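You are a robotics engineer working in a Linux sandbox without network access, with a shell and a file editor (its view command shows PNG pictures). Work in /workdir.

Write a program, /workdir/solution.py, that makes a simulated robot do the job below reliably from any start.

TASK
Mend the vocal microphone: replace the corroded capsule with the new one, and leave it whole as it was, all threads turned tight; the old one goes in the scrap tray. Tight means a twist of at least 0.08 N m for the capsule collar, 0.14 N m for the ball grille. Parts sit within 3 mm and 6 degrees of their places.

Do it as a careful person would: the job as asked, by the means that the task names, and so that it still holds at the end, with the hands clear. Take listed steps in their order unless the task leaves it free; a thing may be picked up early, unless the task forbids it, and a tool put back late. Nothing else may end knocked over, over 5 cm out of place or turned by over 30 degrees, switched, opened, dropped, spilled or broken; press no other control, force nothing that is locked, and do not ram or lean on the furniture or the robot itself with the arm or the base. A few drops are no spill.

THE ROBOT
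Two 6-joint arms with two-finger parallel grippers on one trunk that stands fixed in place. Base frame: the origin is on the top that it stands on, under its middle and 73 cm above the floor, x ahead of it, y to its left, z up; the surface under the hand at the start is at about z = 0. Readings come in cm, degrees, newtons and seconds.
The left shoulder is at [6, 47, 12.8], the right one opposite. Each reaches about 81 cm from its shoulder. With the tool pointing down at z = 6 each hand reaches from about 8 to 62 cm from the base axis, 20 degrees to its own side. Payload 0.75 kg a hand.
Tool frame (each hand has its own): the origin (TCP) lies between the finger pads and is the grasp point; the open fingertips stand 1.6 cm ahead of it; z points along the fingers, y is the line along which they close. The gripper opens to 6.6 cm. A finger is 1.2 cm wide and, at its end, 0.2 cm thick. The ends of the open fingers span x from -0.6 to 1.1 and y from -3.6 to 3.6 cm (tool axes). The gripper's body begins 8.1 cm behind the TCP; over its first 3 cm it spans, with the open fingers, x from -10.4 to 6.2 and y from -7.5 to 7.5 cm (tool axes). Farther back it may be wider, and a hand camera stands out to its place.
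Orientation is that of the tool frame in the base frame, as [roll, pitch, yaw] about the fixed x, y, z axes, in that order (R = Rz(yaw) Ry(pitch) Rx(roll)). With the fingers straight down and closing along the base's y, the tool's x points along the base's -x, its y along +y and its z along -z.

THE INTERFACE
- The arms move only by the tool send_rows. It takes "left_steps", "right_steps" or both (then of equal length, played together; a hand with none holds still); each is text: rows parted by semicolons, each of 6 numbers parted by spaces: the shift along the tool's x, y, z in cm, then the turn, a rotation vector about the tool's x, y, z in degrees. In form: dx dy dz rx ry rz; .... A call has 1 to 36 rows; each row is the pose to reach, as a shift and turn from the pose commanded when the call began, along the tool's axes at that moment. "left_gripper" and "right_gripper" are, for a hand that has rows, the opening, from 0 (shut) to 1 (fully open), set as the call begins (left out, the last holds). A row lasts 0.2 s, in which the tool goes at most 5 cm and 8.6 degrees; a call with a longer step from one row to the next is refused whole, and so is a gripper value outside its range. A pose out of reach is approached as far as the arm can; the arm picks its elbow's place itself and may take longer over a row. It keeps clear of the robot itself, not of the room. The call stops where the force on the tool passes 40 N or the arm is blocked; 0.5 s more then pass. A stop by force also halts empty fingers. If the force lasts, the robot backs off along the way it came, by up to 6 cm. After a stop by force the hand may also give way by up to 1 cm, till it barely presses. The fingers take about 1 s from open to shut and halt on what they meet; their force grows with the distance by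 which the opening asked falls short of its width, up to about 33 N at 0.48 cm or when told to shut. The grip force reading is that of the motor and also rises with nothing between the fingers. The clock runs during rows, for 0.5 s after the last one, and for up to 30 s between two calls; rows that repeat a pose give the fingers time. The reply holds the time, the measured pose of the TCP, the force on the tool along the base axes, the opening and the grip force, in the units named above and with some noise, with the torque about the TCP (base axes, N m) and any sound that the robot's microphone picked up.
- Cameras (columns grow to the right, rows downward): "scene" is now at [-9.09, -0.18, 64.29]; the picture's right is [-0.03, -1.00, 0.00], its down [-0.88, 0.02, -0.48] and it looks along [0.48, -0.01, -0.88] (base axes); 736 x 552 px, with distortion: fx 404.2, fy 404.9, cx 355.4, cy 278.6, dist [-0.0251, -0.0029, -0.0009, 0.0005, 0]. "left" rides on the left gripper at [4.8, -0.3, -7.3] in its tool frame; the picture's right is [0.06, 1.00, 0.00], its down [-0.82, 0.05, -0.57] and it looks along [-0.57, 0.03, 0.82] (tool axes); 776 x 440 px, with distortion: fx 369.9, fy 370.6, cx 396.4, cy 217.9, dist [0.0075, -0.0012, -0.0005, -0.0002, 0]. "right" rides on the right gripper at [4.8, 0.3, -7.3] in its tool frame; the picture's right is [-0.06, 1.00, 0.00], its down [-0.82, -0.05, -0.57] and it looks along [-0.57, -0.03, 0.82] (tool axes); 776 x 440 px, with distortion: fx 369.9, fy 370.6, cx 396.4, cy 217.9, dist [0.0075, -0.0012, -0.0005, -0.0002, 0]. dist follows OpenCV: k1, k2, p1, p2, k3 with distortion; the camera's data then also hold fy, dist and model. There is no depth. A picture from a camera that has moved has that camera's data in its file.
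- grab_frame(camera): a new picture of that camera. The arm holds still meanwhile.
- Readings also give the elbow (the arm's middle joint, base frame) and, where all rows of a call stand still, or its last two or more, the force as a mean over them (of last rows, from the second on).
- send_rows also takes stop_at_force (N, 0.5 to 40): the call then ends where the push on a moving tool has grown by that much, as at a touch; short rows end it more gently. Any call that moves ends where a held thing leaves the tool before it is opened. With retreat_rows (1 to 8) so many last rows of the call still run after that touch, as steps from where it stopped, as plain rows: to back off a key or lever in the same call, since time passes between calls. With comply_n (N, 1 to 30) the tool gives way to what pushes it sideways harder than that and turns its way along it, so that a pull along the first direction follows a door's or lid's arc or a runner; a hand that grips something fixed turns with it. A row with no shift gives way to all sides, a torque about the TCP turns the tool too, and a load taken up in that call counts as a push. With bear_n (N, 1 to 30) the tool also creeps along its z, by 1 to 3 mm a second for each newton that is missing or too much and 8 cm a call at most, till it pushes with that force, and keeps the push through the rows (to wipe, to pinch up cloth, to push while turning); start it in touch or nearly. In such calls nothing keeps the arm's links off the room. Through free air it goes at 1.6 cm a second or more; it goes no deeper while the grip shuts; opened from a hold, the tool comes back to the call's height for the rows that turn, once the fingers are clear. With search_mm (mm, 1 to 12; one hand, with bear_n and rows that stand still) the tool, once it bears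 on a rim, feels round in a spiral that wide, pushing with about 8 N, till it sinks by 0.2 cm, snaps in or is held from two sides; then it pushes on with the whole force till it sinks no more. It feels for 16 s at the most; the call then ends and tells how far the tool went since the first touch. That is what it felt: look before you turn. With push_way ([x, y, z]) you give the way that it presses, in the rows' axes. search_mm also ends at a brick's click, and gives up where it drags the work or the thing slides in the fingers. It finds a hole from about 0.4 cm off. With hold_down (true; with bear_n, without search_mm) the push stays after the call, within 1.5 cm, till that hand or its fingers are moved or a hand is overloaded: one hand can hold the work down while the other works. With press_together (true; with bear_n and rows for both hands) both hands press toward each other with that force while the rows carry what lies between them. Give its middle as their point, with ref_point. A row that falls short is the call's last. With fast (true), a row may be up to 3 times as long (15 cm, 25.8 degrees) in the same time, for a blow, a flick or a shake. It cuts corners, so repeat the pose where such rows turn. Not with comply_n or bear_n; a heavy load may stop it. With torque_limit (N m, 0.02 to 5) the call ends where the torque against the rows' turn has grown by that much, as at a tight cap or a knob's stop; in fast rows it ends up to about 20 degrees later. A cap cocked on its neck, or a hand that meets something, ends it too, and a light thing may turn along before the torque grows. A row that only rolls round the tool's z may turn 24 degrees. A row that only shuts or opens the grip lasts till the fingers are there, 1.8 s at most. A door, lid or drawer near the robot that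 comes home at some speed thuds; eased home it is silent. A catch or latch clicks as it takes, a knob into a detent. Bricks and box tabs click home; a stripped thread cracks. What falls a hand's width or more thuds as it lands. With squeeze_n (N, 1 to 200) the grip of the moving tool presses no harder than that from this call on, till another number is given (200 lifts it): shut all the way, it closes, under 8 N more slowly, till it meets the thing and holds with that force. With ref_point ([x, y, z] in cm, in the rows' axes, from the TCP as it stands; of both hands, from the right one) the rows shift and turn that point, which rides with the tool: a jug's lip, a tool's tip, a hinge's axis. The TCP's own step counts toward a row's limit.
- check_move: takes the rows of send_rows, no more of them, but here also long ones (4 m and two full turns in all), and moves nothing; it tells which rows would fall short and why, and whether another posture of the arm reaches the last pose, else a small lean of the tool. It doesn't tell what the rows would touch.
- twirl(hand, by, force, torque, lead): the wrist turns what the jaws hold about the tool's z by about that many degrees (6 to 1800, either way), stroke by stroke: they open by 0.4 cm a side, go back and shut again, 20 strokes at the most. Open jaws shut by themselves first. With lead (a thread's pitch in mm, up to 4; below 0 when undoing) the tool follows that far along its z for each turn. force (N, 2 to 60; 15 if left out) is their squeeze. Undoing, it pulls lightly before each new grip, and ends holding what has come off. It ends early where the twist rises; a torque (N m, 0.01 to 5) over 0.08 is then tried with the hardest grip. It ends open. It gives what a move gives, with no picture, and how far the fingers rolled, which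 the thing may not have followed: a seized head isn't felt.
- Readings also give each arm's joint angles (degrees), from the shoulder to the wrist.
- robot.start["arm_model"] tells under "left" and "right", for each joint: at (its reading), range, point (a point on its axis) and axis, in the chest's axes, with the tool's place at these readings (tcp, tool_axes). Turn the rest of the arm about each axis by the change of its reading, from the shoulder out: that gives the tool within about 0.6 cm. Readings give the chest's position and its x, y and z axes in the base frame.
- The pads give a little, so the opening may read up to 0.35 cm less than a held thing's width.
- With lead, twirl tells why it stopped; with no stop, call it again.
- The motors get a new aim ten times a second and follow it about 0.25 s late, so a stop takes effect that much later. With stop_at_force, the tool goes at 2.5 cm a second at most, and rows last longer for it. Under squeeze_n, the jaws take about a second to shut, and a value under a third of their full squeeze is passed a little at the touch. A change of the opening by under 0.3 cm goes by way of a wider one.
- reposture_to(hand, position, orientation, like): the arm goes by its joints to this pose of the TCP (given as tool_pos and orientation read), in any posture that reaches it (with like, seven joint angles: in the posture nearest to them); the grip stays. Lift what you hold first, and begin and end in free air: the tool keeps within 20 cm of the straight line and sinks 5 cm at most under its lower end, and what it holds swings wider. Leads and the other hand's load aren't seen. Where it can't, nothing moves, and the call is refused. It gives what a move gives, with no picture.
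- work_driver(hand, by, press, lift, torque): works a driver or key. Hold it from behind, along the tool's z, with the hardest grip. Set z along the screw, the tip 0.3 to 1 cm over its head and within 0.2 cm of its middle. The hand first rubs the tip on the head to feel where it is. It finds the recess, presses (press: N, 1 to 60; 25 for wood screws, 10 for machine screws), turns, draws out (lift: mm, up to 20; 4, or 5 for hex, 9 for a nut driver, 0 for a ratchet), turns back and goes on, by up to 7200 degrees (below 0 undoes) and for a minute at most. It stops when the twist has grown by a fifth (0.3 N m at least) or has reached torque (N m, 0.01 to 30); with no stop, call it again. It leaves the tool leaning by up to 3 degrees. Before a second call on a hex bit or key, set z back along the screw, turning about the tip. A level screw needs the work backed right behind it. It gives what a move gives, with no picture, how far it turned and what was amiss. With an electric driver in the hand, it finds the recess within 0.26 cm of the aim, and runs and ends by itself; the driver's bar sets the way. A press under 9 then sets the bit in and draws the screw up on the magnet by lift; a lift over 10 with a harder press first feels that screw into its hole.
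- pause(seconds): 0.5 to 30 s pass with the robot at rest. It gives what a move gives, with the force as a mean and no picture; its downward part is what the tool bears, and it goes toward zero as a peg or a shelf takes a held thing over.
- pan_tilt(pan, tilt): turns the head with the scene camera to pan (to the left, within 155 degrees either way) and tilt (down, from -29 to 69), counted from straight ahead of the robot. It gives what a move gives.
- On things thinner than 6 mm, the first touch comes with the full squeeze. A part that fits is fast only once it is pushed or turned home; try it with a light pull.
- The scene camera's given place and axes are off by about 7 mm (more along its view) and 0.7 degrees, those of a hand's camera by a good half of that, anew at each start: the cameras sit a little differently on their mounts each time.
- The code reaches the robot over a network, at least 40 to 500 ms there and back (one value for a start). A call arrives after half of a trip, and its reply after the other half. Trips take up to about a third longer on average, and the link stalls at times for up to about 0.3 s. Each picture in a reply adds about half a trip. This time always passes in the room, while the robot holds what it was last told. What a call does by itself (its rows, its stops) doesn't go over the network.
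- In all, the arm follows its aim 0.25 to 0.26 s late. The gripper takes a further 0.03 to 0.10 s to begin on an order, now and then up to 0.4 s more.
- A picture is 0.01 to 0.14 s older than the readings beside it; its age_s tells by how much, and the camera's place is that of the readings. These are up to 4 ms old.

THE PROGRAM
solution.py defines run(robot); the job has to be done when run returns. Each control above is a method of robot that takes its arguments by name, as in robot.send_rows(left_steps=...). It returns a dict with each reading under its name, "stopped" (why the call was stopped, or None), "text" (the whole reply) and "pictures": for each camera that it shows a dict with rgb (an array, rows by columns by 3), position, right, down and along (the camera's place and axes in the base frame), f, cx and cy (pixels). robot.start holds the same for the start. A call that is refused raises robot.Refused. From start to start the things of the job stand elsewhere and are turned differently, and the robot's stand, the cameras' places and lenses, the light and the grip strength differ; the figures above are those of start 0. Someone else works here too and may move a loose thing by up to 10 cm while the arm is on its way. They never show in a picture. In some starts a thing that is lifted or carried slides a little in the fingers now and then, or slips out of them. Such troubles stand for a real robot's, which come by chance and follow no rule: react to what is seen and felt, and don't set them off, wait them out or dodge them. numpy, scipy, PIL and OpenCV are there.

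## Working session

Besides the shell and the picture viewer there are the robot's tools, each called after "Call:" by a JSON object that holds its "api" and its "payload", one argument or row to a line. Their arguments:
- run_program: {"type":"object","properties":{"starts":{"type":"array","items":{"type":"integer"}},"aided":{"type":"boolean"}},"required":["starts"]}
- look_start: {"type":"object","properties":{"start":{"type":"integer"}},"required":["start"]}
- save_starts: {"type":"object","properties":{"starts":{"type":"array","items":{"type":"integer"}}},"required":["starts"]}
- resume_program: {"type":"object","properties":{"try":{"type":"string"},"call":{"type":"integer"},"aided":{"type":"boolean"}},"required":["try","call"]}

Start 0 reads:
t: 0.0
left_tool_pos: [26.36, 11.94, 32.03]
left_orientation: [179.2, -0.4, 179.8]
left_ft_force: [-0.7, 0.3, -0.3]
left_ft_torque: [-0.01, -0.01, 0.02]
left_gripper_width: 6.6
left_gripper_force: 0.1
left_joint angles: [59.9, 14.3, 0.0, 53.0, 0.0, 113.6, 59.6]
left_elbow: [12.51, 35.35, 40.15]
right_tool_pos: [30.07, -47.07, 32.54]
right_orientation: [-179.9, -0.5, -179.9]
right_ft_force: [-0.7, -0.2, -0.4]
right_ft_torque: [-0.05, 0.05, 0.02]
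right_gripper_width: 6.58
right_gripper_force: 0.0
right_joint angles: [-0.1, -19.2, 0.0, 90.9, -0.1, 108.8, -0.3]
right_elbow: [1.8, -46.96, 43.23]
chest position: [-0.01, -0.01, 12.81]
chest axes: [[1.0, 0.0, 0.0], [0.0, 1.0, 0.0], [0.0, 0.0, 1.0]]
head pan, tilt: [-1.5, 61.3]
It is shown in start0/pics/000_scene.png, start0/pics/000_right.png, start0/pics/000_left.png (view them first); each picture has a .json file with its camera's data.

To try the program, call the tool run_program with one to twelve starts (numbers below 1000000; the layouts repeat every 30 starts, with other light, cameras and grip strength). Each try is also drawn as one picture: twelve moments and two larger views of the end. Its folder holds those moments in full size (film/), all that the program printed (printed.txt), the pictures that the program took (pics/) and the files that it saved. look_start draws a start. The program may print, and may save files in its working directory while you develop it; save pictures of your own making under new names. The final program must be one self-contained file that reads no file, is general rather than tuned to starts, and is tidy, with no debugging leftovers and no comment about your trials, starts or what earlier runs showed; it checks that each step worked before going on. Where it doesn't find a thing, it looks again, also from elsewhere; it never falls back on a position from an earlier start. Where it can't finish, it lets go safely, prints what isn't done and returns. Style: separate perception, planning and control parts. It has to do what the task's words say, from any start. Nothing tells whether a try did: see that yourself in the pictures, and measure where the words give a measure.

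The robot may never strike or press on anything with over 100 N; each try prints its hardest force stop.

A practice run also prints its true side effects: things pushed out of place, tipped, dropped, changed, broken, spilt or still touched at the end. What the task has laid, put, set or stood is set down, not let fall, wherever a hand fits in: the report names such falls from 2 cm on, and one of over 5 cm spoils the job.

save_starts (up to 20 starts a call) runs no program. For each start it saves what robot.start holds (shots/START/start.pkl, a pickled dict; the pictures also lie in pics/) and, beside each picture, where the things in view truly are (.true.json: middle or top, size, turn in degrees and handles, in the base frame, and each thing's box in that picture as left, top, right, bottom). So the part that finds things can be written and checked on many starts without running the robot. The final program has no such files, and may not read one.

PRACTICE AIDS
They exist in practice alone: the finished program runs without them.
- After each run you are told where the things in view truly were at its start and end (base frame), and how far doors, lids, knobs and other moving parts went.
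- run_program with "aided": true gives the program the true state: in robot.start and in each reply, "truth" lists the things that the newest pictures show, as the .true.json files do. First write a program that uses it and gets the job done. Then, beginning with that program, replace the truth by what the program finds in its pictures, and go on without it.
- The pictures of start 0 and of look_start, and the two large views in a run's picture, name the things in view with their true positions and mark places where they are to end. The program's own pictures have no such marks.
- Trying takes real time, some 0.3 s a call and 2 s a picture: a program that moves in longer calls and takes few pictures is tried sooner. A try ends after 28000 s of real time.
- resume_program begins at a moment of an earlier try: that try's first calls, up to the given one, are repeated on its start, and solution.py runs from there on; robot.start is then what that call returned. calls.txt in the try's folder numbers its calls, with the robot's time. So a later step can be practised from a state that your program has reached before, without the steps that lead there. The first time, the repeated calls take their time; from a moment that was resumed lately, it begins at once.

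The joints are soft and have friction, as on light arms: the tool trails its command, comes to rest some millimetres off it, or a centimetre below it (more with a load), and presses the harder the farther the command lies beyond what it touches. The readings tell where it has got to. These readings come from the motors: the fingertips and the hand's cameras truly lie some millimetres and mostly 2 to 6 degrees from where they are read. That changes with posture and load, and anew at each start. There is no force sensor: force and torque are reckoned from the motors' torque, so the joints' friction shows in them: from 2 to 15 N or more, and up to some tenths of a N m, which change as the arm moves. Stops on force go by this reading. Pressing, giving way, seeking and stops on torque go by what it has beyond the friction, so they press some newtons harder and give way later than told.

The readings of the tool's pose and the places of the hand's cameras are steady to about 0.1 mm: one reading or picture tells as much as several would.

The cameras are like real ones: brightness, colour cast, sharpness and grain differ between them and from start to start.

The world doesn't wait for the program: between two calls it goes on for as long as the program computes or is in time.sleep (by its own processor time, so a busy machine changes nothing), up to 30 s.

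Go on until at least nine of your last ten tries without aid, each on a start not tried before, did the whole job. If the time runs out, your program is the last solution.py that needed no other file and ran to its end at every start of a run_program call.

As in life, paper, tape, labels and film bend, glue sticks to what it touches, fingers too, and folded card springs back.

```bash
cd /workdir; ls -laR . | head -50; for f in start0/pics/*.json; do echo $f; cat $f; echo; done; nproc; free -g; python3 -V; pip list 2>/dev/null
```

```text
.:
total 16
drwxr-xr-x  4 agent agent 4096 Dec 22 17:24 .
drwxr-xr-x 22 root  root  4096 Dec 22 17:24 ..
drwxr-xr-x  2 agent agent 4096 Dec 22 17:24 pics
drwxr-xr-x  3 agent agent 4096 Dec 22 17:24 start0

./pics:
total 8
drwxr-xr-x 2 agent agent 4096 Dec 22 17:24 .
drwxr-xr-x 4 agent agent 4096 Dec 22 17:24 ..

./start0:
total 12
drwxr-xr-x 3 agent agent 4096 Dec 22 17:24 .
drwxr-xr-x 4 agent agent 4096 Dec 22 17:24 ..
drwxr-xr-x 2 agent agent 4096 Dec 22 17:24 pics

./start0/pics:
total 1312
drwxr-xr-x 2 agent agent   4096 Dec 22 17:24 .
drwxr-xr-x 3 agent agent   4096 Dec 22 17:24 ..
-rw-r--r-- 1 agent agent    275 Jan  1  1970 000_left.json
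-rw-r--r-- 1 agent agent 372936 Jan  1  1970 000_left.png
-rw-r--r-- 1 agent agent    277 Jan  1  1970 000_right.json
-rw-r--r-- 1 agent agent 420939 Jan  1  1970 000_right.png
-rw-r--r-- 1 agent agent    276 Jan  1  1970 000_scene.json
-rw-r--r-- 1 agent agent 523446 Jan  1  1970 000_scene.png
start0/pics/000_left.json
{"position": [21.52, 11.57, 39.38], "right": [-0.0568, 0.9983, 0.0134], "down": [0.8202, 0.0391, 0.5707], "along": [0.5692, 0.0433, -0.8211], "f": 369.9, "cx": 396.4, "cy": 217.9, "fy": 370.6, "dist": [0.0075, -0.0012, -0.0005, -0.0002, 0], "model": "radial", "age_s": 0.013}
start0/pics/000_right.json
{"position": [25.32, -46.75, 39.9], "right": [0.0564, 0.9984, -0.0021], "down": [0.8217, -0.0452, 0.5682], "along": [0.5673, -0.0337, -0.8229], "f": 369.9, "cx": 396.4, "cy": 217.9, "fy": 370.6, "dist": [0.0075, -0.0012, -0.0005, -0.0002, 0], "model": "radial", "age_s": 0.032}
start0/pics/000_scene.json
{"position": [-9.09, -0.18, 64.29], "right": [-0.0254, -0.9997, 0.0], "down": [-0.8766, 0.0222, -0.4807], "along": [0.4806, -0.0122, -0.8769], "f": 404.2, "cx": 355.4, "cy": 278.6, "fy": 404.9, "dist": [-0.0251, -0.0029, -0.0009, 0.0005, 0], "model": "radial", "age_s": 0.043}
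2
               total        used        free      shared  buff/cache   available
Mem:               3           0           3           0           0           3
Swap:              0           0           0
Python 3.13.15
```

View /workdir/start0/pics/000_scene.png

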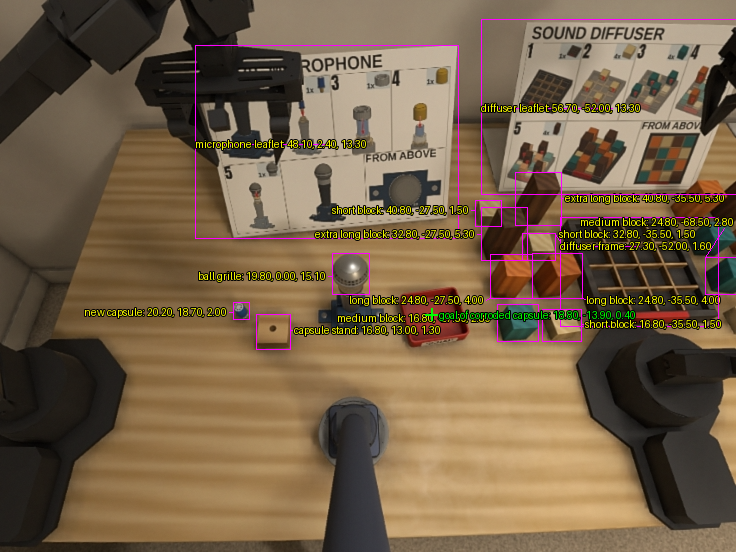

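View /workdir/start0/pics/000_right.png

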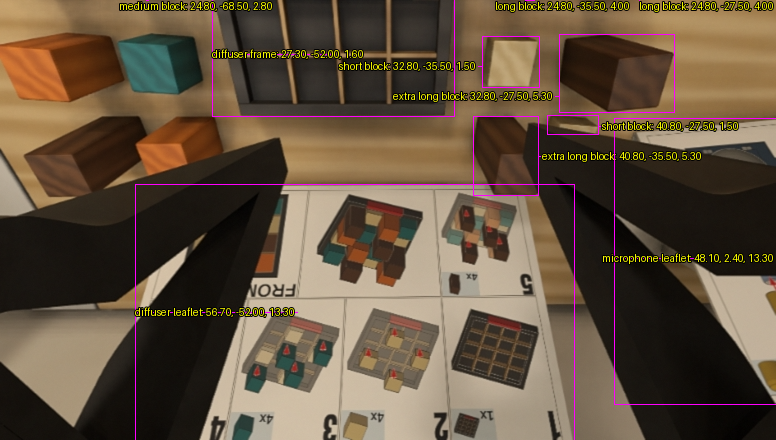

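View /workdir/start0/pics/000_left.png

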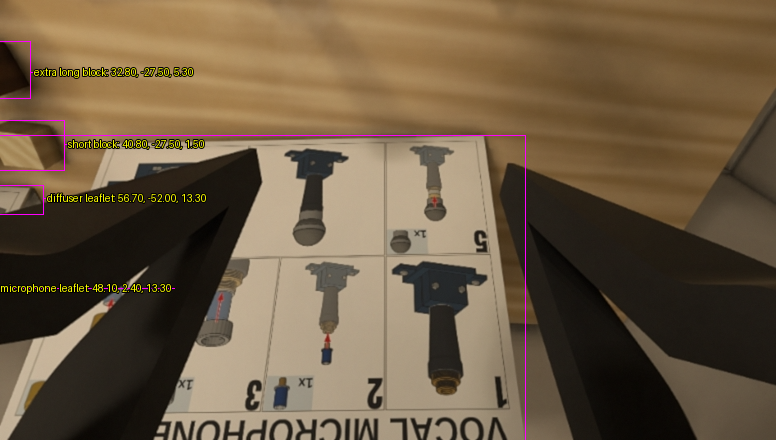

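Call:
{"api": "save_starts", "payload": {
  "starts": [0,1,2,3,4,5,6,7,8,9,10,11,12,13,14,15,16,17,18,19]
}}

```text
shots/0: start.pkl, pics/000_scene.true.json, pics/000_right.true.json, pics/000_left.true.json
shots/1: start.pkl, pics/000_scene.true.json, pics/000_right.true.json, pics/000_left.true.json
shots/2: start.pkl, pics/000_scene.true.json, pics/000_right.true.json, pics/000_left.true.json
shots/3: start.pkl, pics/000_scene.true.json, pics/000_right.true.json, pics/000_left.true.json
shots/4: start.pkl, pics/000_scene.true.json, pics/000_right.true.json, pics/000_left.true.json
shots/5: start.pkl, pics/000_scene.true.json, pics/000_right.true.json, pics/000_left.true.json
shots/6: start.pkl, pics/000_scene.true.json, pics/000_right.true.json, pics/000_left.true.json
shots/7: start.pkl, pics/000_scene.true.json, pics/000_right.true.json, pics/000_left.true.json
shots/8: start.pkl, pics/000_scene.true.json, pics/000_right.true.json, pics/000_left.true.json
shots/9: start.pkl, pics/000_scene.true.json, pics/000_right.true.json, pics/000_left.true.json
shots/10: start.pkl, pics/000_scene.true.json, pics/000_right.true.json, pics/000_left.true.json
shots/11: start.pkl, pics/000_scene.true.json, pics/000_right.true.json, pics/000_left.true.json
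shots/12: start.pkl, pics/000_scene.true.json, pics/000_right.true.json, pics/000_left.true.json
shots/13: start.pkl, pics/000_scene.true.json, pics/000_right.true.json, pics/000_left.true.json
shots/14: start.pkl, pics/000_scene.true.json, pics/000_right.true.json, pics/000_left.true.json
shots/15: start.pkl, pics/000_scene.true.json, pics/000_right.true.json, pics/000_left.true.json
shots/16: start.pkl, pics/000_scene.true.json, pics/000_right.true.json, pics/000_left.true.json
shots/17: start.pkl, pics/000_scene.true.json, pics/000_right.true.json, pics/000_left.true.json
shots/18: start.pkl, pics/000_scene.true.json, pics/000_right.true.json, pics/000_left.true.json
shots/19: start.pkl, pics/000_scene.true.json, pics/000_right.true.json, pics/000_left.true.json
```

Call:
{"api": "look_start", "payload": {
  "start": 1
}}

```text
t: 0.0
left_tool_pos: [26.86, 23.06, 34.14]
left_orientation: [179.4, -0.5, 179.9]
left_ft_force: [0.4, 0.4, 0.6]
left_ft_torque: [-0.03, 0.01, -0.02]
left_gripper_width: 6.61
left_gripper_force: 0.0
left_joint angles: [48.9, -3.5, 0.0, 72.0, 0.0, 112.4, 48.8]
left_elbow: [8.91, 43.85, 43.1]
right_tool_pos: [30.1, -46.97, 33.67]
right_orientation: [-179.9, -0.5, 179.9]
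right_ft_force: [0.0, 0.0, 0.0]
right_ft_torque: [-0.03, 0.06, 0.03]
right_gripper_width: 6.59
right_gripper_force: 0.1
right_joint angles: [0.1, -18.4, 0.0, 87.9, -0.1, 111.1, 0.1]
right_elbow: [2.14, -47.16, 43.35]
chest position: [-0.0, -0.0, 12.8]
chest axes: [[1.0, 0.0, 0.0], [0.0, 1.0, 0.0], [0.0, 0.0, 1.0]]
head pan, tilt: [24.3, 68.8]
pictures: runs/002_start1/pics/000_scene.png, runs/002_start1/pics/000_right.png, runs/002_start1/pics/000_left.png
```

Call:
{"api": "save_starts", "payload": {
  "starts": [20,21,22,23,24,25,26,27,28,29]
}}

```text
shots/20: start.pkl, pics/000_scene.true.json, pics/000_right.true.json, pics/000_left.true.json
shots/21: start.pkl, pics/000_scene.true.json, pics/000_right.true.json, pics/000_left.true.json
shots/22: start.pkl, pics/000_scene.true.json, pics/000_right.true.json, pics/000_left.true.json
shots/23: start.pkl, pics/000_scene.true.json, pics/000_right.true.json, pics/000_left.true.json
shots/24: start.pkl, pics/000_scene.true.json, pics/000_right.true.json, pics/000_left.true.json
shots/25: start.pkl, pics/000_scene.true.json, pics/000_right.true.json, pics/000_left.true.json
shots/26: start.pkl, pics/000_scene.true.json, pics/000_right.true.json, pics/000_left.true.json
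shots/27: start.pkl, pics/000_scene.true.json, pics/000_right.true.json, pics/000_left.true.json
shots/28: start.pkl, pics/000_scene.true.json, pics/000_right.true.json, pics/000_left.true.json
shots/29: start.pkl, pics/000_scene.true.json, pics/000_right.true.json, pics/000_left.true.json
```

View /workdir/runs/002_start1/pics/000_scene.png

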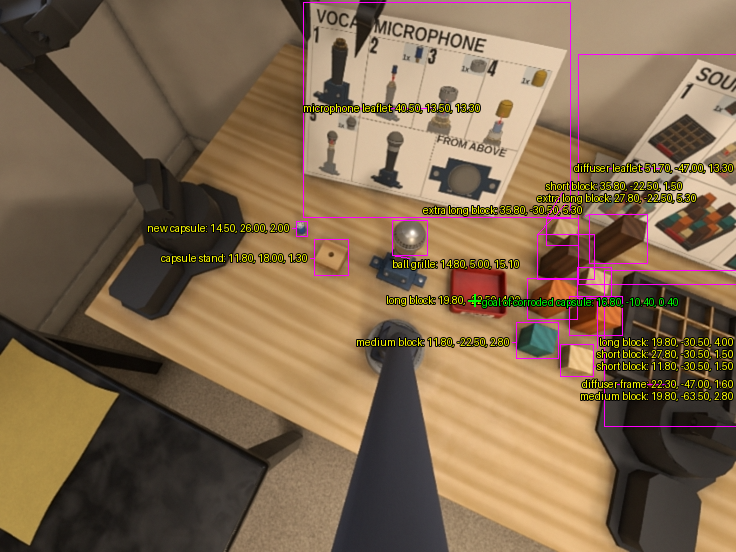

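```bash
cd /workdir; mkdir -p dev; cat > dev/tab.py <<'E'
import pickle, json, glob, numpy as np, cv2
names=set()
ims=[]
for s in range(30):
    d=pickle.load(open(f'shots/{s}/start.pkl','rb'))
    T={}
    for c in ['scene','left','right']:
        try: t=json.load(open(f'shots/{s}/pics/000_{c}.true.json'))
        except Exception: continue
        for th in t['things']:
            names.add(th['name']); T[th['name']]=th
    def g(n):
        if n not in T: return '-'
        t=T[n]; return str(t.get('centre',t.get('top')))+f"/{t['yaw']:.0f}"
    print(s,'mic',g('ball grille'),'new',g('new capsule'),'st',g('capsule stand'),'tray',g('scrap tray'),'leaf',g('microphone leaflet'),'L',d['left_tool_pos'],'R',d['right_tool_pos'],d['head pan, tilt'])
    ims.append(d['pictures']['scene']['rgb'][:,:,::-1])
print(names)
for k in range(5):
    m=np.vstack([np.hstack(ims[k*6+i*3:k*6+i*3+3]) for i in range(2)])
    cv2.imwrite(f'dev/m{k}.png',m)
E
python3 dev/tab.py
```

```text
0 mic [19.8, 0.0, 15.1]/-90 new [20.2, 18.7, 2.0]/160 st [16.8, 13.0, 1.3]/-90 tray [18.8, -13.9, 0.4]/-82 leaf [48.1, 2.4, 13.3]/-85 L [26.36, 11.94, 32.03] R [30.07, -47.07, 32.54] [-1.5, 61.3]
1 mic [14.8, 5.0, 15.1]/-90 new [14.5, 26.0, 2.0]/81 st [11.8, 18.0, 1.3]/-90 tray [16.8, -10.4, 0.4]/-73 leaf [40.5, 13.5, 13.3]/-81 L [26.86, 23.06, 34.14] R [30.1, -46.97, 33.67] [24.3, 68.8]
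2 mic [19.8, 0.0, 15.1]/-90 new [27.3, 12.2, 2.0]/9 st [16.8, 13.0, 1.3]/-90 tray [17.7, -14.0, 1.4]/-90 leaf [41.1, -2.4, 13.3]/-91 L [27.24, 9.57, 29.45] R [39.67, -47.06, 28.94] [-13.5, 59.7]
3 mic [19.8, 0.0, 15.1]/-90 new [26.3, 1.6, 2.0]/-20 st [16.8, 13.0, 1.3]/-90 tray [22.3, -13.1, 1.4]/-67 leaf [47.3, -0.1, 13.3]/-74 L [26.65, 11.16, 29.45] R [39.68, -46.92, 28.71] [-25.6, 68.8]
4 mic [14.8, 5.0, 15.1]/-90 new [3.8, 15.9, 2.0]/-147 st [11.8, 18.0, 1.3]/-90 tray [12.2, -13.0, 0.4]/-98 leaf [37.4, 8.4, 13.3]/-89 L [27.93, 21.71, 29.59] R [39.71, -47.09, 29.09] [3.6, 67.8]
5 mic [19.8, 0.0, 15.1]/-90 new [20.0, 7.8, 2.0]/36 st [16.8, 13.0, 1.3]/-90 tray [24.0, -10.5, 1.4]/-77 leaf [48.1, 10.2, 13.3]/-70 L [27.22, 9.67, 29.46] R [39.69, -47.04, 28.95] [18.6, 68.8]
6 mic [14.8, 5.0, 15.1]/-90 new [19.1, 19.0, 2.0]/78 st [11.8, 18.0, 1.3]/-90 tray [10.4, -12.3, 0.4]/-72 leaf [46.7, 9.6, 13.3]/-76 L [36.16, 36.03, 29.58] R [39.71, -47.12, 29.09] [9.6, 66.2]
7 mic [19.8, 0.0, 15.1]/-90 new [12.6, 16.5, 2.0]/77 st [16.8, 13.0, 1.3]/-90 tray [24.0, -10.9, 1.4]/-54 leaf [49.1, 1.5, 13.3]/-92 L [31.0, 17.01, 29.52] R [39.69, -46.92, 29.22] [10.1, 56.5]
8 mic [19.8, 10.0, 15.1]/-90 new [16.3, 17.1, 2.0]/74 st [16.8, 23.0, 1.3]/-90 tray [12.6, -1.2, 0.4]/-65 leaf [42.6, 9.9, 13.3]/-90 L [36.9, 37.35, 29.6] R [39.68, -47.01, 29.1] [26.0, 62.6]
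9 mic [14.8, 5.0, 15.1]/-90 new [18.0, 25.7, 2.0]/-86 st [11.8, 18.0, 1.3]/-90 tray [14.3, -9.2, 0.4]/-84 leaf [41.1, 8.3, 13.3]/-87 L [29.83, 29.33, 29.59] R [39.67, -47.09, 28.89] [20.6, 68.8]
10 mic [19.8, 0.0, 15.1]/-90 new [27.1, 7.6, 2.0]/25 st [16.8, 13.0, 1.3]/-90 tray [23.1, -12.6, 0.4]/138 leaf [45.1, -1.8, 13.3]/-89 L [26.39, 11.75, 32.12] R [30.07, -47.03, 32.46] [16.0, 68.8]
11 mic [19.8, 10.0, 15.1]/-90 new [20.0, 28.4, 2.0]/-58 st [16.8, 23.0, 1.3]/-90 tray [28.5, 10.7, 1.4]/89 leaf [47.3, 18.7, 13.3]/-84 L [27.13, 37.35, 29.68] R [39.67, -46.95, 29.12] [24.5, 55.4]
12 mic [19.8, 10.0, 15.1]/-90 new [26.3, 23.4, 2.0]/-20 st [16.8, 23.0, 1.3]/-90 tray [12.8, 3.0, 0.4]/-53 leaf [50.8, 14.0, 13.3]/-78 L [26.04, 32.75, 36.91] R [30.05, -46.99, 32.52] [32.1, 68.8]
13 mic [19.8, 0.0, 15.1]/-90 new [27.4, 10.5, 2.0]/-162 st [16.8, 13.0, 1.3]/-90 tray [18.8, -12.5, 1.4]/-81 leaf [44.7, -1.0, 13.3]/-95 L [27.24, 9.58, 29.44] R [39.68, -46.93, 28.9] [3.0, 67.9]
14 mic [14.8, 5.0, 15.1]/-90 new [9.4, 25.0, 2.0]/157 st - tray - leaf [48.0, 12.9, 13.3]/-79 L [38.99, 43.58, 29.54] R [39.71, -46.96, 29.01] [27.0, 60.9]
15 mic [14.8, 5.0, 15.1]/-90 new [12.7, 12.6, 2.0]/-15 st [11.8, 18.0, 1.3]/-90 tray [17.4, -11.9, 0.4]/-58 leaf [39.9, 15.5, 13.3]/-95 L [28.33, 21.18, 29.55] R [39.71, -46.95, 29.17] [-28.6, 57.7]
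16 mic [19.8, 0.0, 15.1]/-90 new [23.8, -1.2, 2.0]/-126 st [16.8, 13.0, 1.3]/-90 tray [12.3, -12.2, 1.4]/-55 leaf [41.9, 11.9, 13.3]/-86 L [27.8, 7.89, 29.44] R [39.73, -46.97, 29.29] [-16.9, 68.8]
17 mic [19.8, 10.0, 15.1]/-90 new [9.1, 12.7, 1.0]/172 st [9.8, 20.1, 1.3]/-93 tray [18.2, -5.3, 0.4]/-91 leaf [49.5, 13.0, 13.3]/-80 L [36.85, 35.21, 29.54] R [39.69, -46.96, 28.94] [6.0, 58.3]
18 mic [14.8, 5.0, 15.1]/-90 new [4.6, 23.1, 2.0]/29 st [11.8, 18.0, 1.3]/-90 tray [25.3, -3.9, 0.4]/56 leaf [44.4, 12.6, 13.3]/-88 L [34.65, 36.47, 32.36] R [30.07, -47.0, 32.49] [6.9, 68.8]
19 mic [19.8, 10.0, 15.1]/-90 new [15.2, 32.3, 2.0]/-10 st [16.8, 23.0, 1.3]/-90 tray [13.5, 0.6, 0.4]/-125 leaf [53.3, 11.0, 13.3]/-82 L [28.12, 31.02, 33.47] R [30.09, -46.96, 33.01] [33.3, 65.3]
20 mic [19.8, 0.0, 15.1]/-90 new [20.0, 7.1, 2.0]/12 st [16.8, 13.0, 1.3]/-90 tray [18.1, -12.4, 1.4]/-107 leaf [47.1, 9.6, 13.3]/-94 L [26.64, 11.19, 29.46] R [39.66, -46.98, 28.84] [7.3, 54.5]
21 mic [19.8, 10.0, 15.1]/-90 new [19.8, 5.5, 2.9]/-63 st [16.8, 23.0, 1.3]/-90 tray [13.3, -3.4, 0.4]/-86 leaf [45.2, 13.5, 13.3]/-74 L [28.21, 30.97, 32.86] R [30.02, -46.99, 32.49] [23.8, 63.4]
22 mic [19.8, 0.0, 15.1]/-90 new [24.3, 7.5, 1.0]/17 st [16.8, 13.0, 1.3]/-90 tray [23.6, -17.1, 1.4]/-69 leaf [50.6, 9.2, 13.3]/-75 L [28.24, 6.03, 29.4] R [39.7, -46.93, 29.12] [-9.8, 62.4]
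23 mic [19.8, 10.0, 15.1]/-90 new [9.5, 16.1, 2.0]/95 st [16.8, 23.0, 1.3]/-90 tray [13.3, -2.8, 0.4]/-117 leaf [48.0, 9.2, 13.3]/-86 L [31.64, 38.56, 29.62] R [39.67, -47.05, 29.11] [1.1, 61.1]
24 mic [19.8, 0.0, 15.1]/-90 new [27.1, 11.2, 2.0]/70 st [16.8, 13.0, 1.3]/-90 tray [25.5, -13.3, 1.4]/-63 leaf [48.8, 7.0, 13.3]/-91 L [27.03, 10.12, 29.45] R [39.67, -46.94, 29.05] [-18.9, 61.5]
25 mic [14.8, 5.0, 15.1]/-90 new [12.5, 0.0, 2.0]/-77 st [11.8, 18.0, 1.3]/-90 tray [15.7, -12.2, 1.4]/-98 leaf [40.5, 13.9, 13.3]/-86 L [26.14, 12.28, 29.51] R [39.69, -47.09, 29.06] [-4.4, 68.8]
26 mic [19.8, 0.0, 15.1]/-90 new [9.7, 15.0, 2.0]/134 st [16.8, 13.0, 1.3]/-90 tray [16.0, -16.7, 0.4]/-119 leaf [50.3, 6.5, 13.3]/-101 L [26.31, 11.98, 29.47] R [39.68, -46.93, 28.63] [2.5, 61.8]
27 mic [19.8, 10.0, 15.1]/-90 new [18.7, 18.6, 2.0]/150 st [22.3, 21.4, 1.3]/-78 tray [12.7, -2.4, 0.4]/-86 leaf [46.3, 12.5, 13.3]/-102 L [27.82, 39.6, 37.99] R [30.07, -46.99, 32.46] [29.9, 60.3]
28 mic [19.8, 10.0, 15.1]/-90 new [22.9, 22.4, 2.0]/-139 st [16.8, 23.0, 1.3]/-90 tray [15.2, -2.1, 0.4]/-107 leaf [44.3, 11.5, 13.3]/-85 L [37.0, 38.82, 29.57] R [39.7, -47.0, 29.08] [5.5, 68.8]
29 mic [19.8, 10.0, 15.1]/-90 new [18.2, 29.0, 2.0]/-72 st [16.8, 23.0, 1.3]/-90 tray [14.6, 1.2, 0.4]/-53 leaf [45.1, 18.7, 13.3]/-98 L [24.12, 34.23, 36.28] R [30.08, -47.0, 32.5] [34.5, 68.8]
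{'microphone leaflet', 'new capsule', 'diffuser leaflet', 'diffuser frame', 'extra long block', 'ball grille', 'long block', 'medium block', 'capsule stand', 'scrap tray', 'short block'}
```

View /workdir/dev/m0.png

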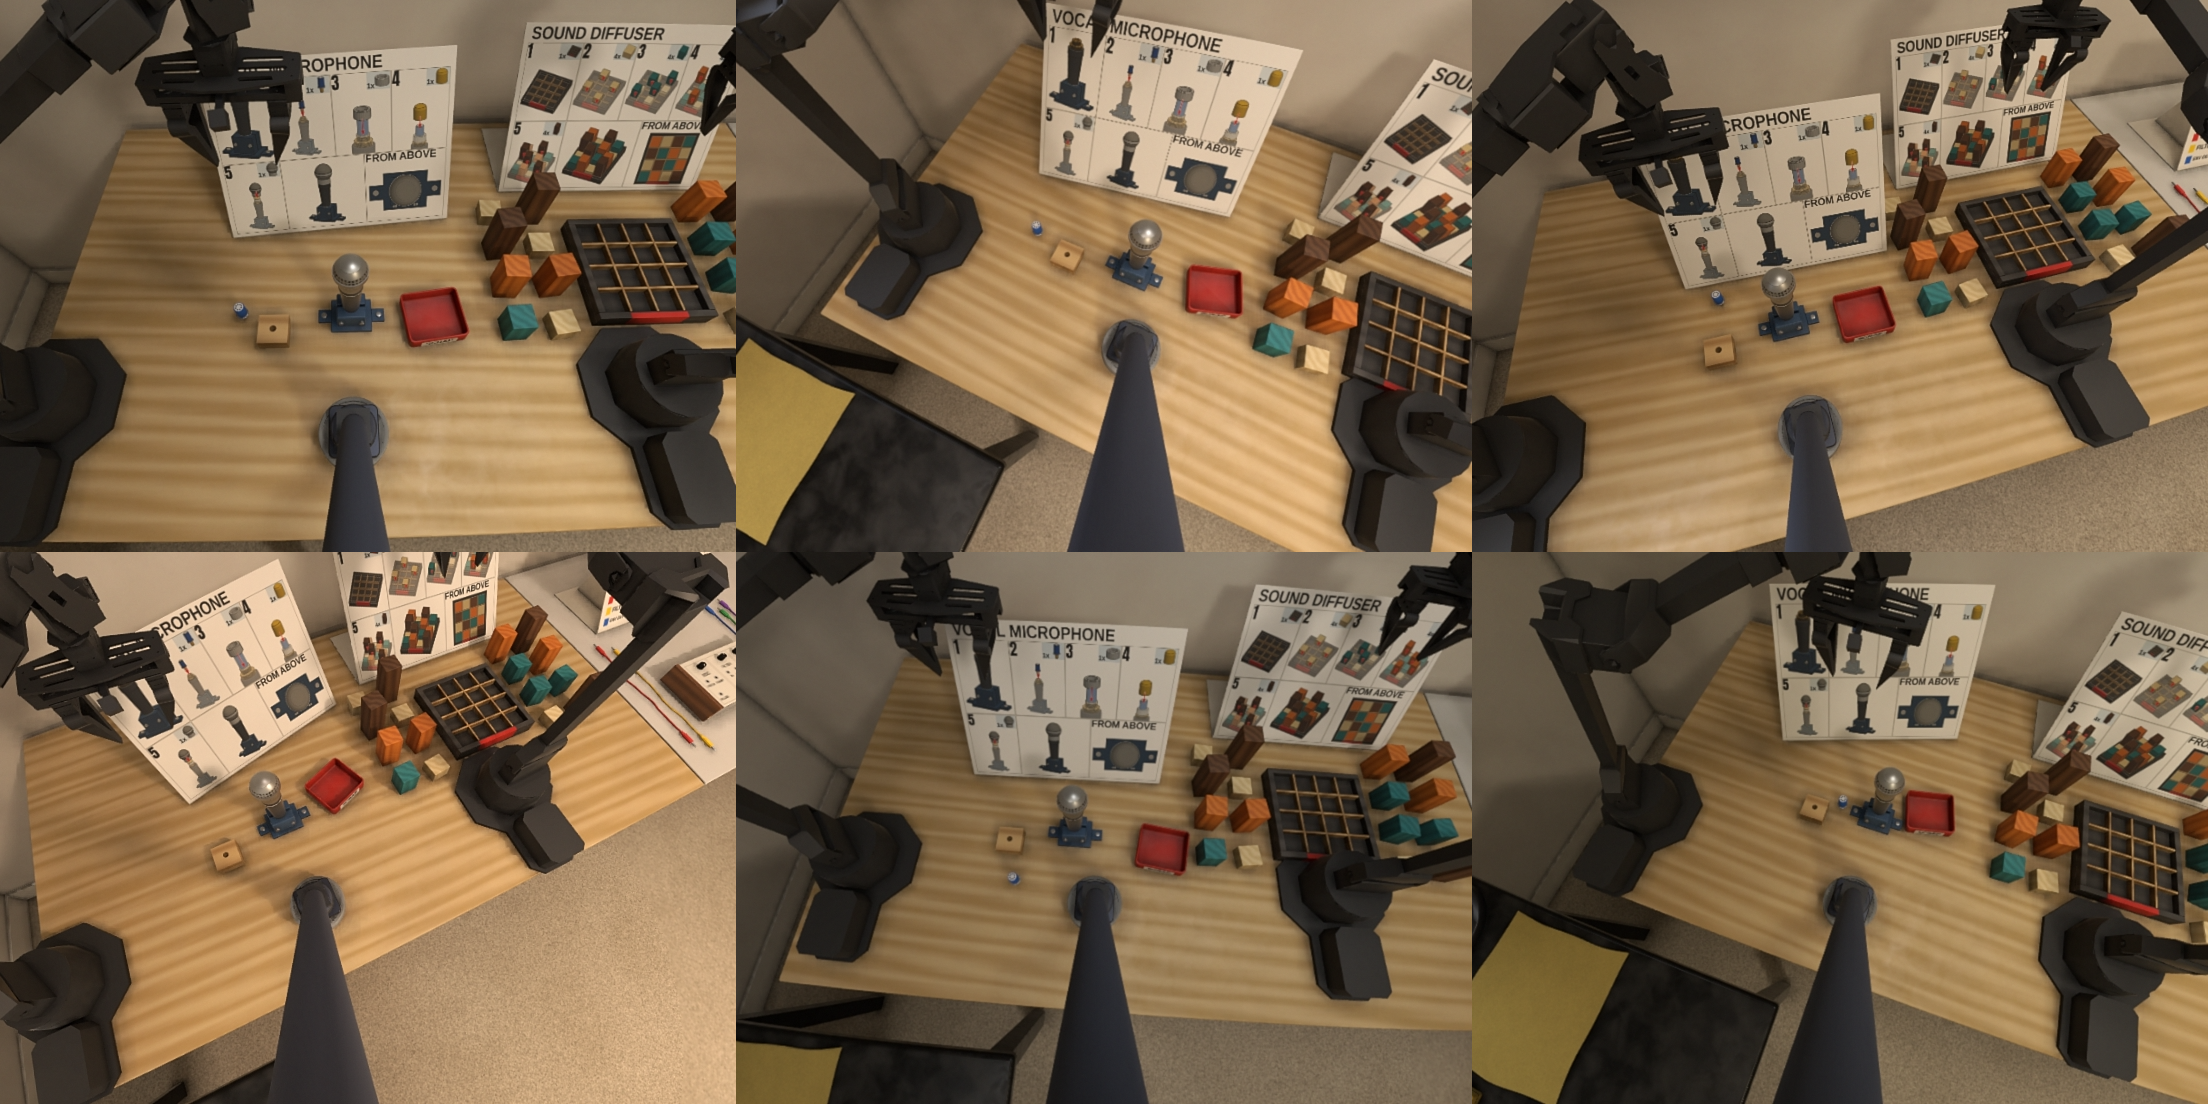

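View /workdir/dev/m2.png

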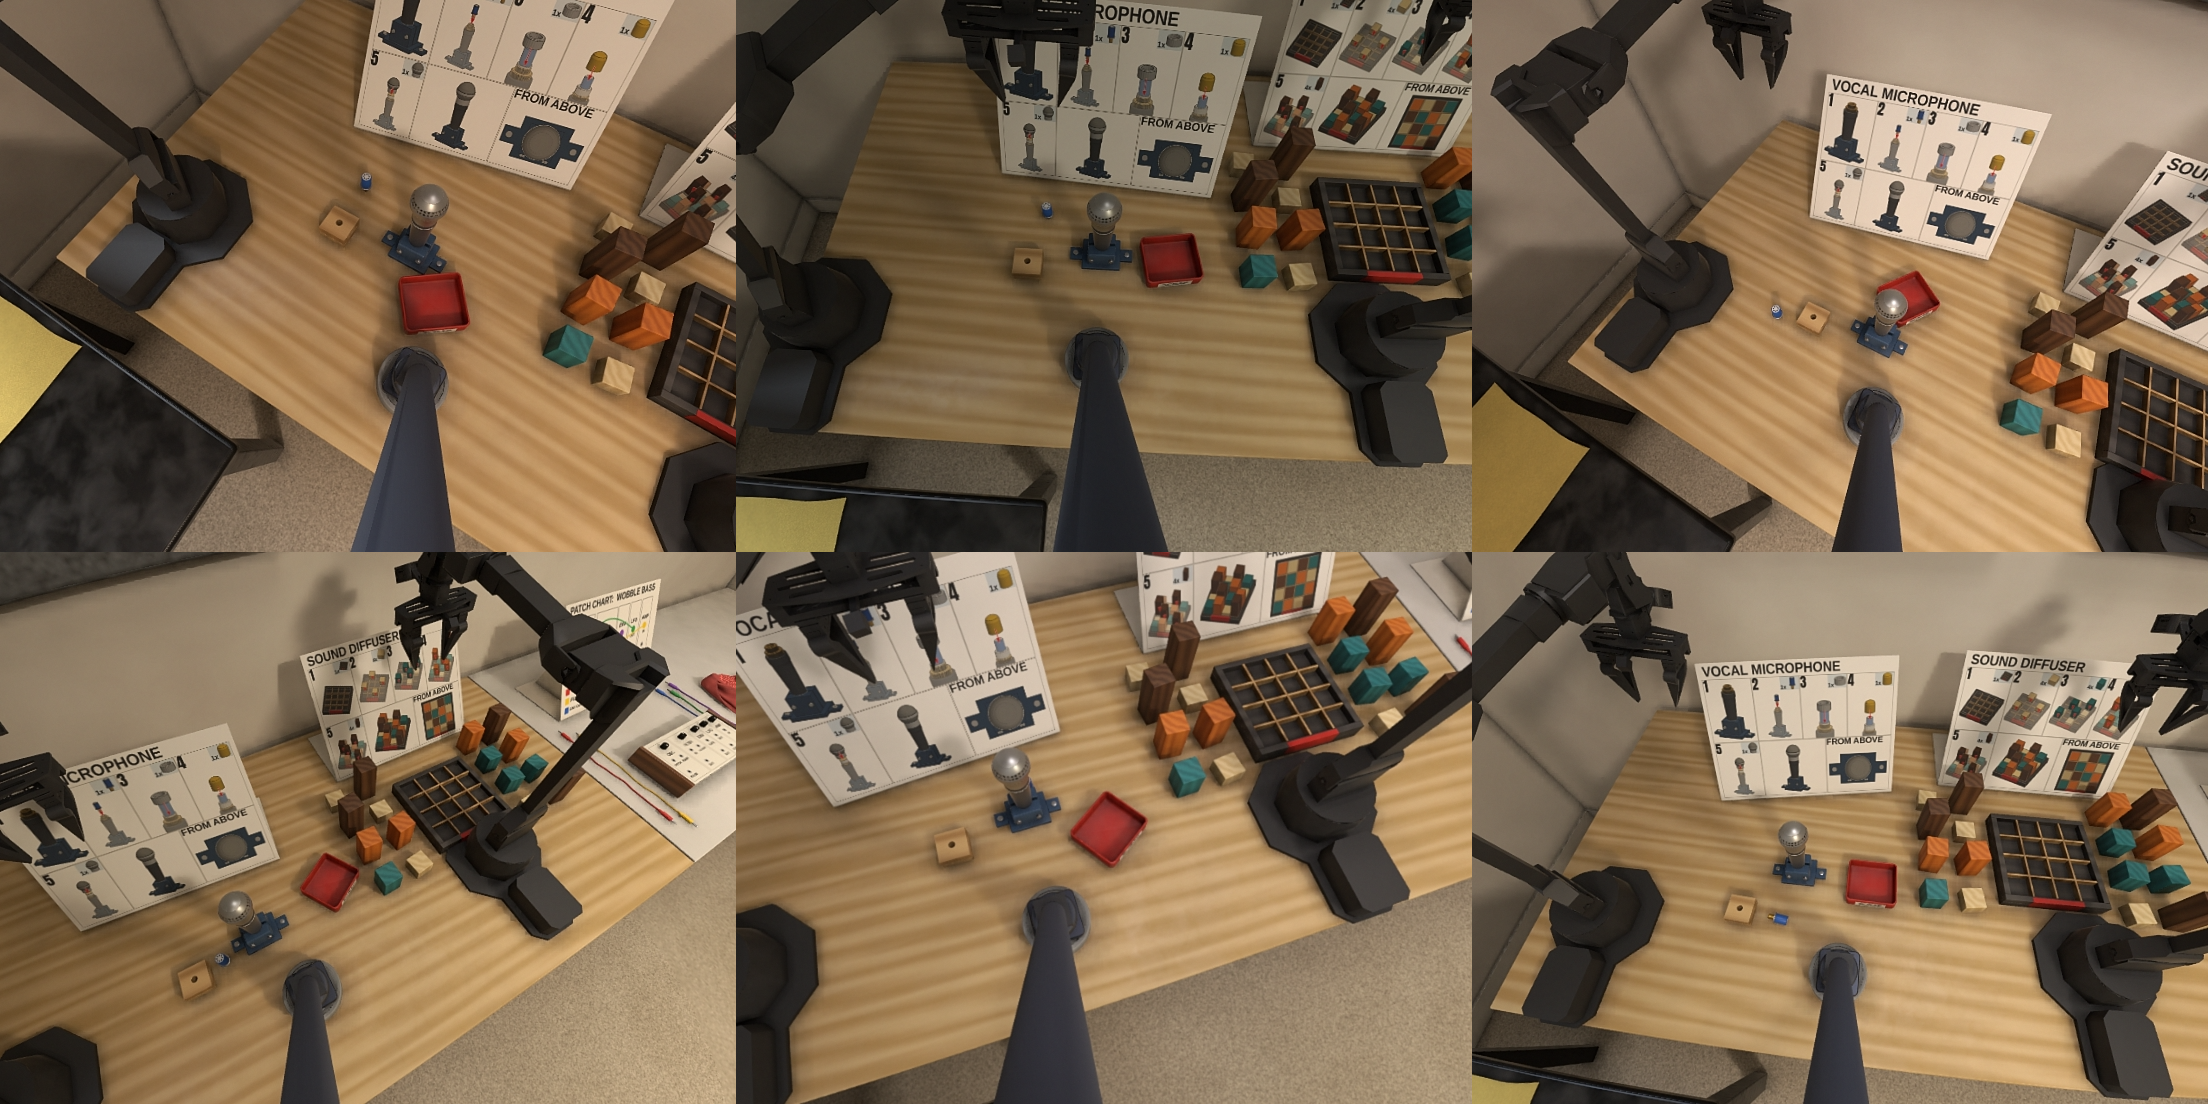

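View /workdir/dev/m3.png

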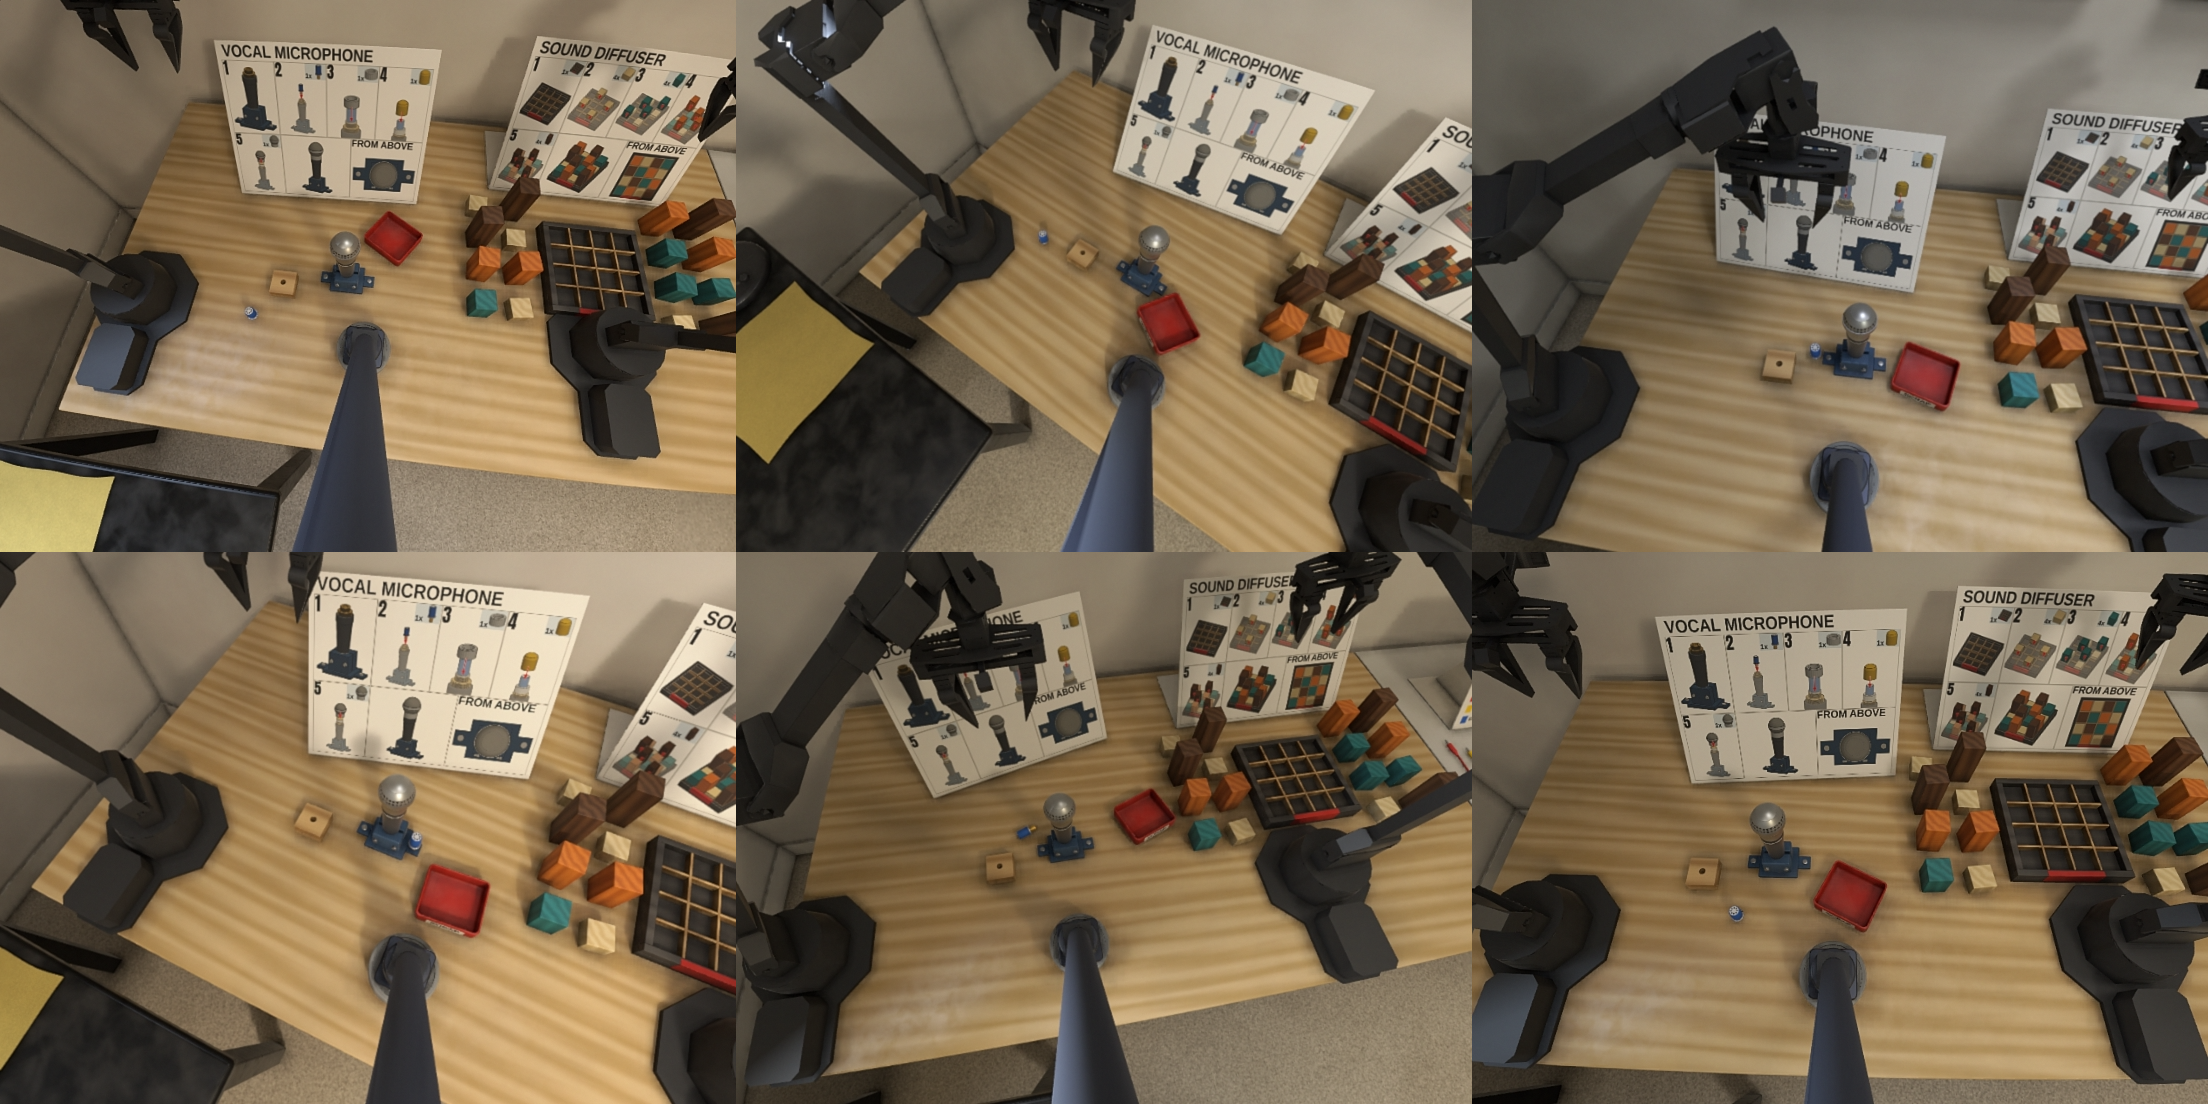

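```bash
cd /workdir; cat > dev/lib0.py <<'E'
import numpy as np, cv2, pickle, json
from scipy.spatial.transform import Rotation as Rot

def rpy(o): return Rot.from_euler('xyz', o, degrees=True).as_matrix()
def Rz(a): return Rot.from_euler('z', a, degrees=True).as_matrix()
def Ry(a): return Rot.from_euler('y', a, degrees=True).as_matrix()
def Rx(a): return Rot.from_euler('x', a, degrees=True).as_matrix()
DOWN=np.diag([-1.,1,-1])
class Arm:
    def __init__(s, robot, side):
        s.robot=robot; s.side=side; s.r=robot.start
        s.cp,s.cR=s.pose()
    def pose(s):
        return np.array(s.r[s.side+'_tool_pos'],float), rpy(s.r[s.side+'_orientation'])
    def rows(s,p,R,step=3.0,turn=7.0,hold=0):
        d=s.cR.T@(p-s.cp); rv=np.degrees(Rot.from_matrix(s.cR.T@R).as_rotvec())
        n=int(max(1,np.ceil(np.linalg.norm(d)/step),np.ceil(np.linalg.norm(rv)/turn)))
        rows=[np.r_[d,rv]*(i+1)/n for i in range(n)]
        rows+=[rows[-1]]*hold
        return ';'.join(' '.join(f'{v:.3f}' for v in r) for r in rows)
    def go(s,p,R=None,grip=None,step=3.0,turn=7.0,hold=0,**kw):
        p=np.array(p,float)
        if R is None: R=s.cR
        kw[s.side+'_steps']=s.rows(p,R,step,turn,hold)
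        if grip is not None: kw[s.side+'_gripper']=grip
        s.r=s.robot.send_rows(**kw)
        s.cp,s.cR=p,R
        s.show()
        return s.r
    def show(s):
        m,mR=s.pose(); r=s.r; k=s.side
        print('cmd',s.cp.round(2),'err',(m-s.cp).round(2),np.degrees(Rot.from_matrix(mR@s.cR.T).as_rotvec()).round(1),'F',r[k+'_ft_force'],'T',r[k+'_ft_torque'],'w',r[k+'_gripper_width'],r[k+'_gripper_force'],'t',r['t'],r['stopped'],list(r.get('pictures',{})))
E
cat dev/lib0.py > solution.py; cat >> solution.py <<'E'
def run(robot):
    print(robot.start['truth'])
    print([m for m in dir(robot) if not m.startswith('_')])
    L=Arm(robot,'left')
    r=L.go([24,14,30],DOWN@Ry(0))
    print(r['text']); print(r.keys())
    r=L.go([30,8,26],Ry(-35)@DOWN)
    r=robot.grab_frame(camera='left'); print(r['text'])
    r=L.go([36,2,22],Ry(-35)@DOWN)
    r=robot.grab_frame(camera='left')
    r=L.go([36,-7,22],Ry(-35)@DOWN)
    r=robot.grab_frame(camera='left')
    r=L.go([24,0,28],DOWN)
    r=L.go([19.8,0,23],DOWN)
    r=robot.grab_frame(camera='left'); print(r['truth'])
    r=L.go([20.2,18.7,23],DOWN)
    r=L.go([20.2,18.7,7],DOWN)
    r=robot.grab_frame(camera='left')
    r=robot.grab_frame(camera='scene')
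E
```

```text
(no output)
```

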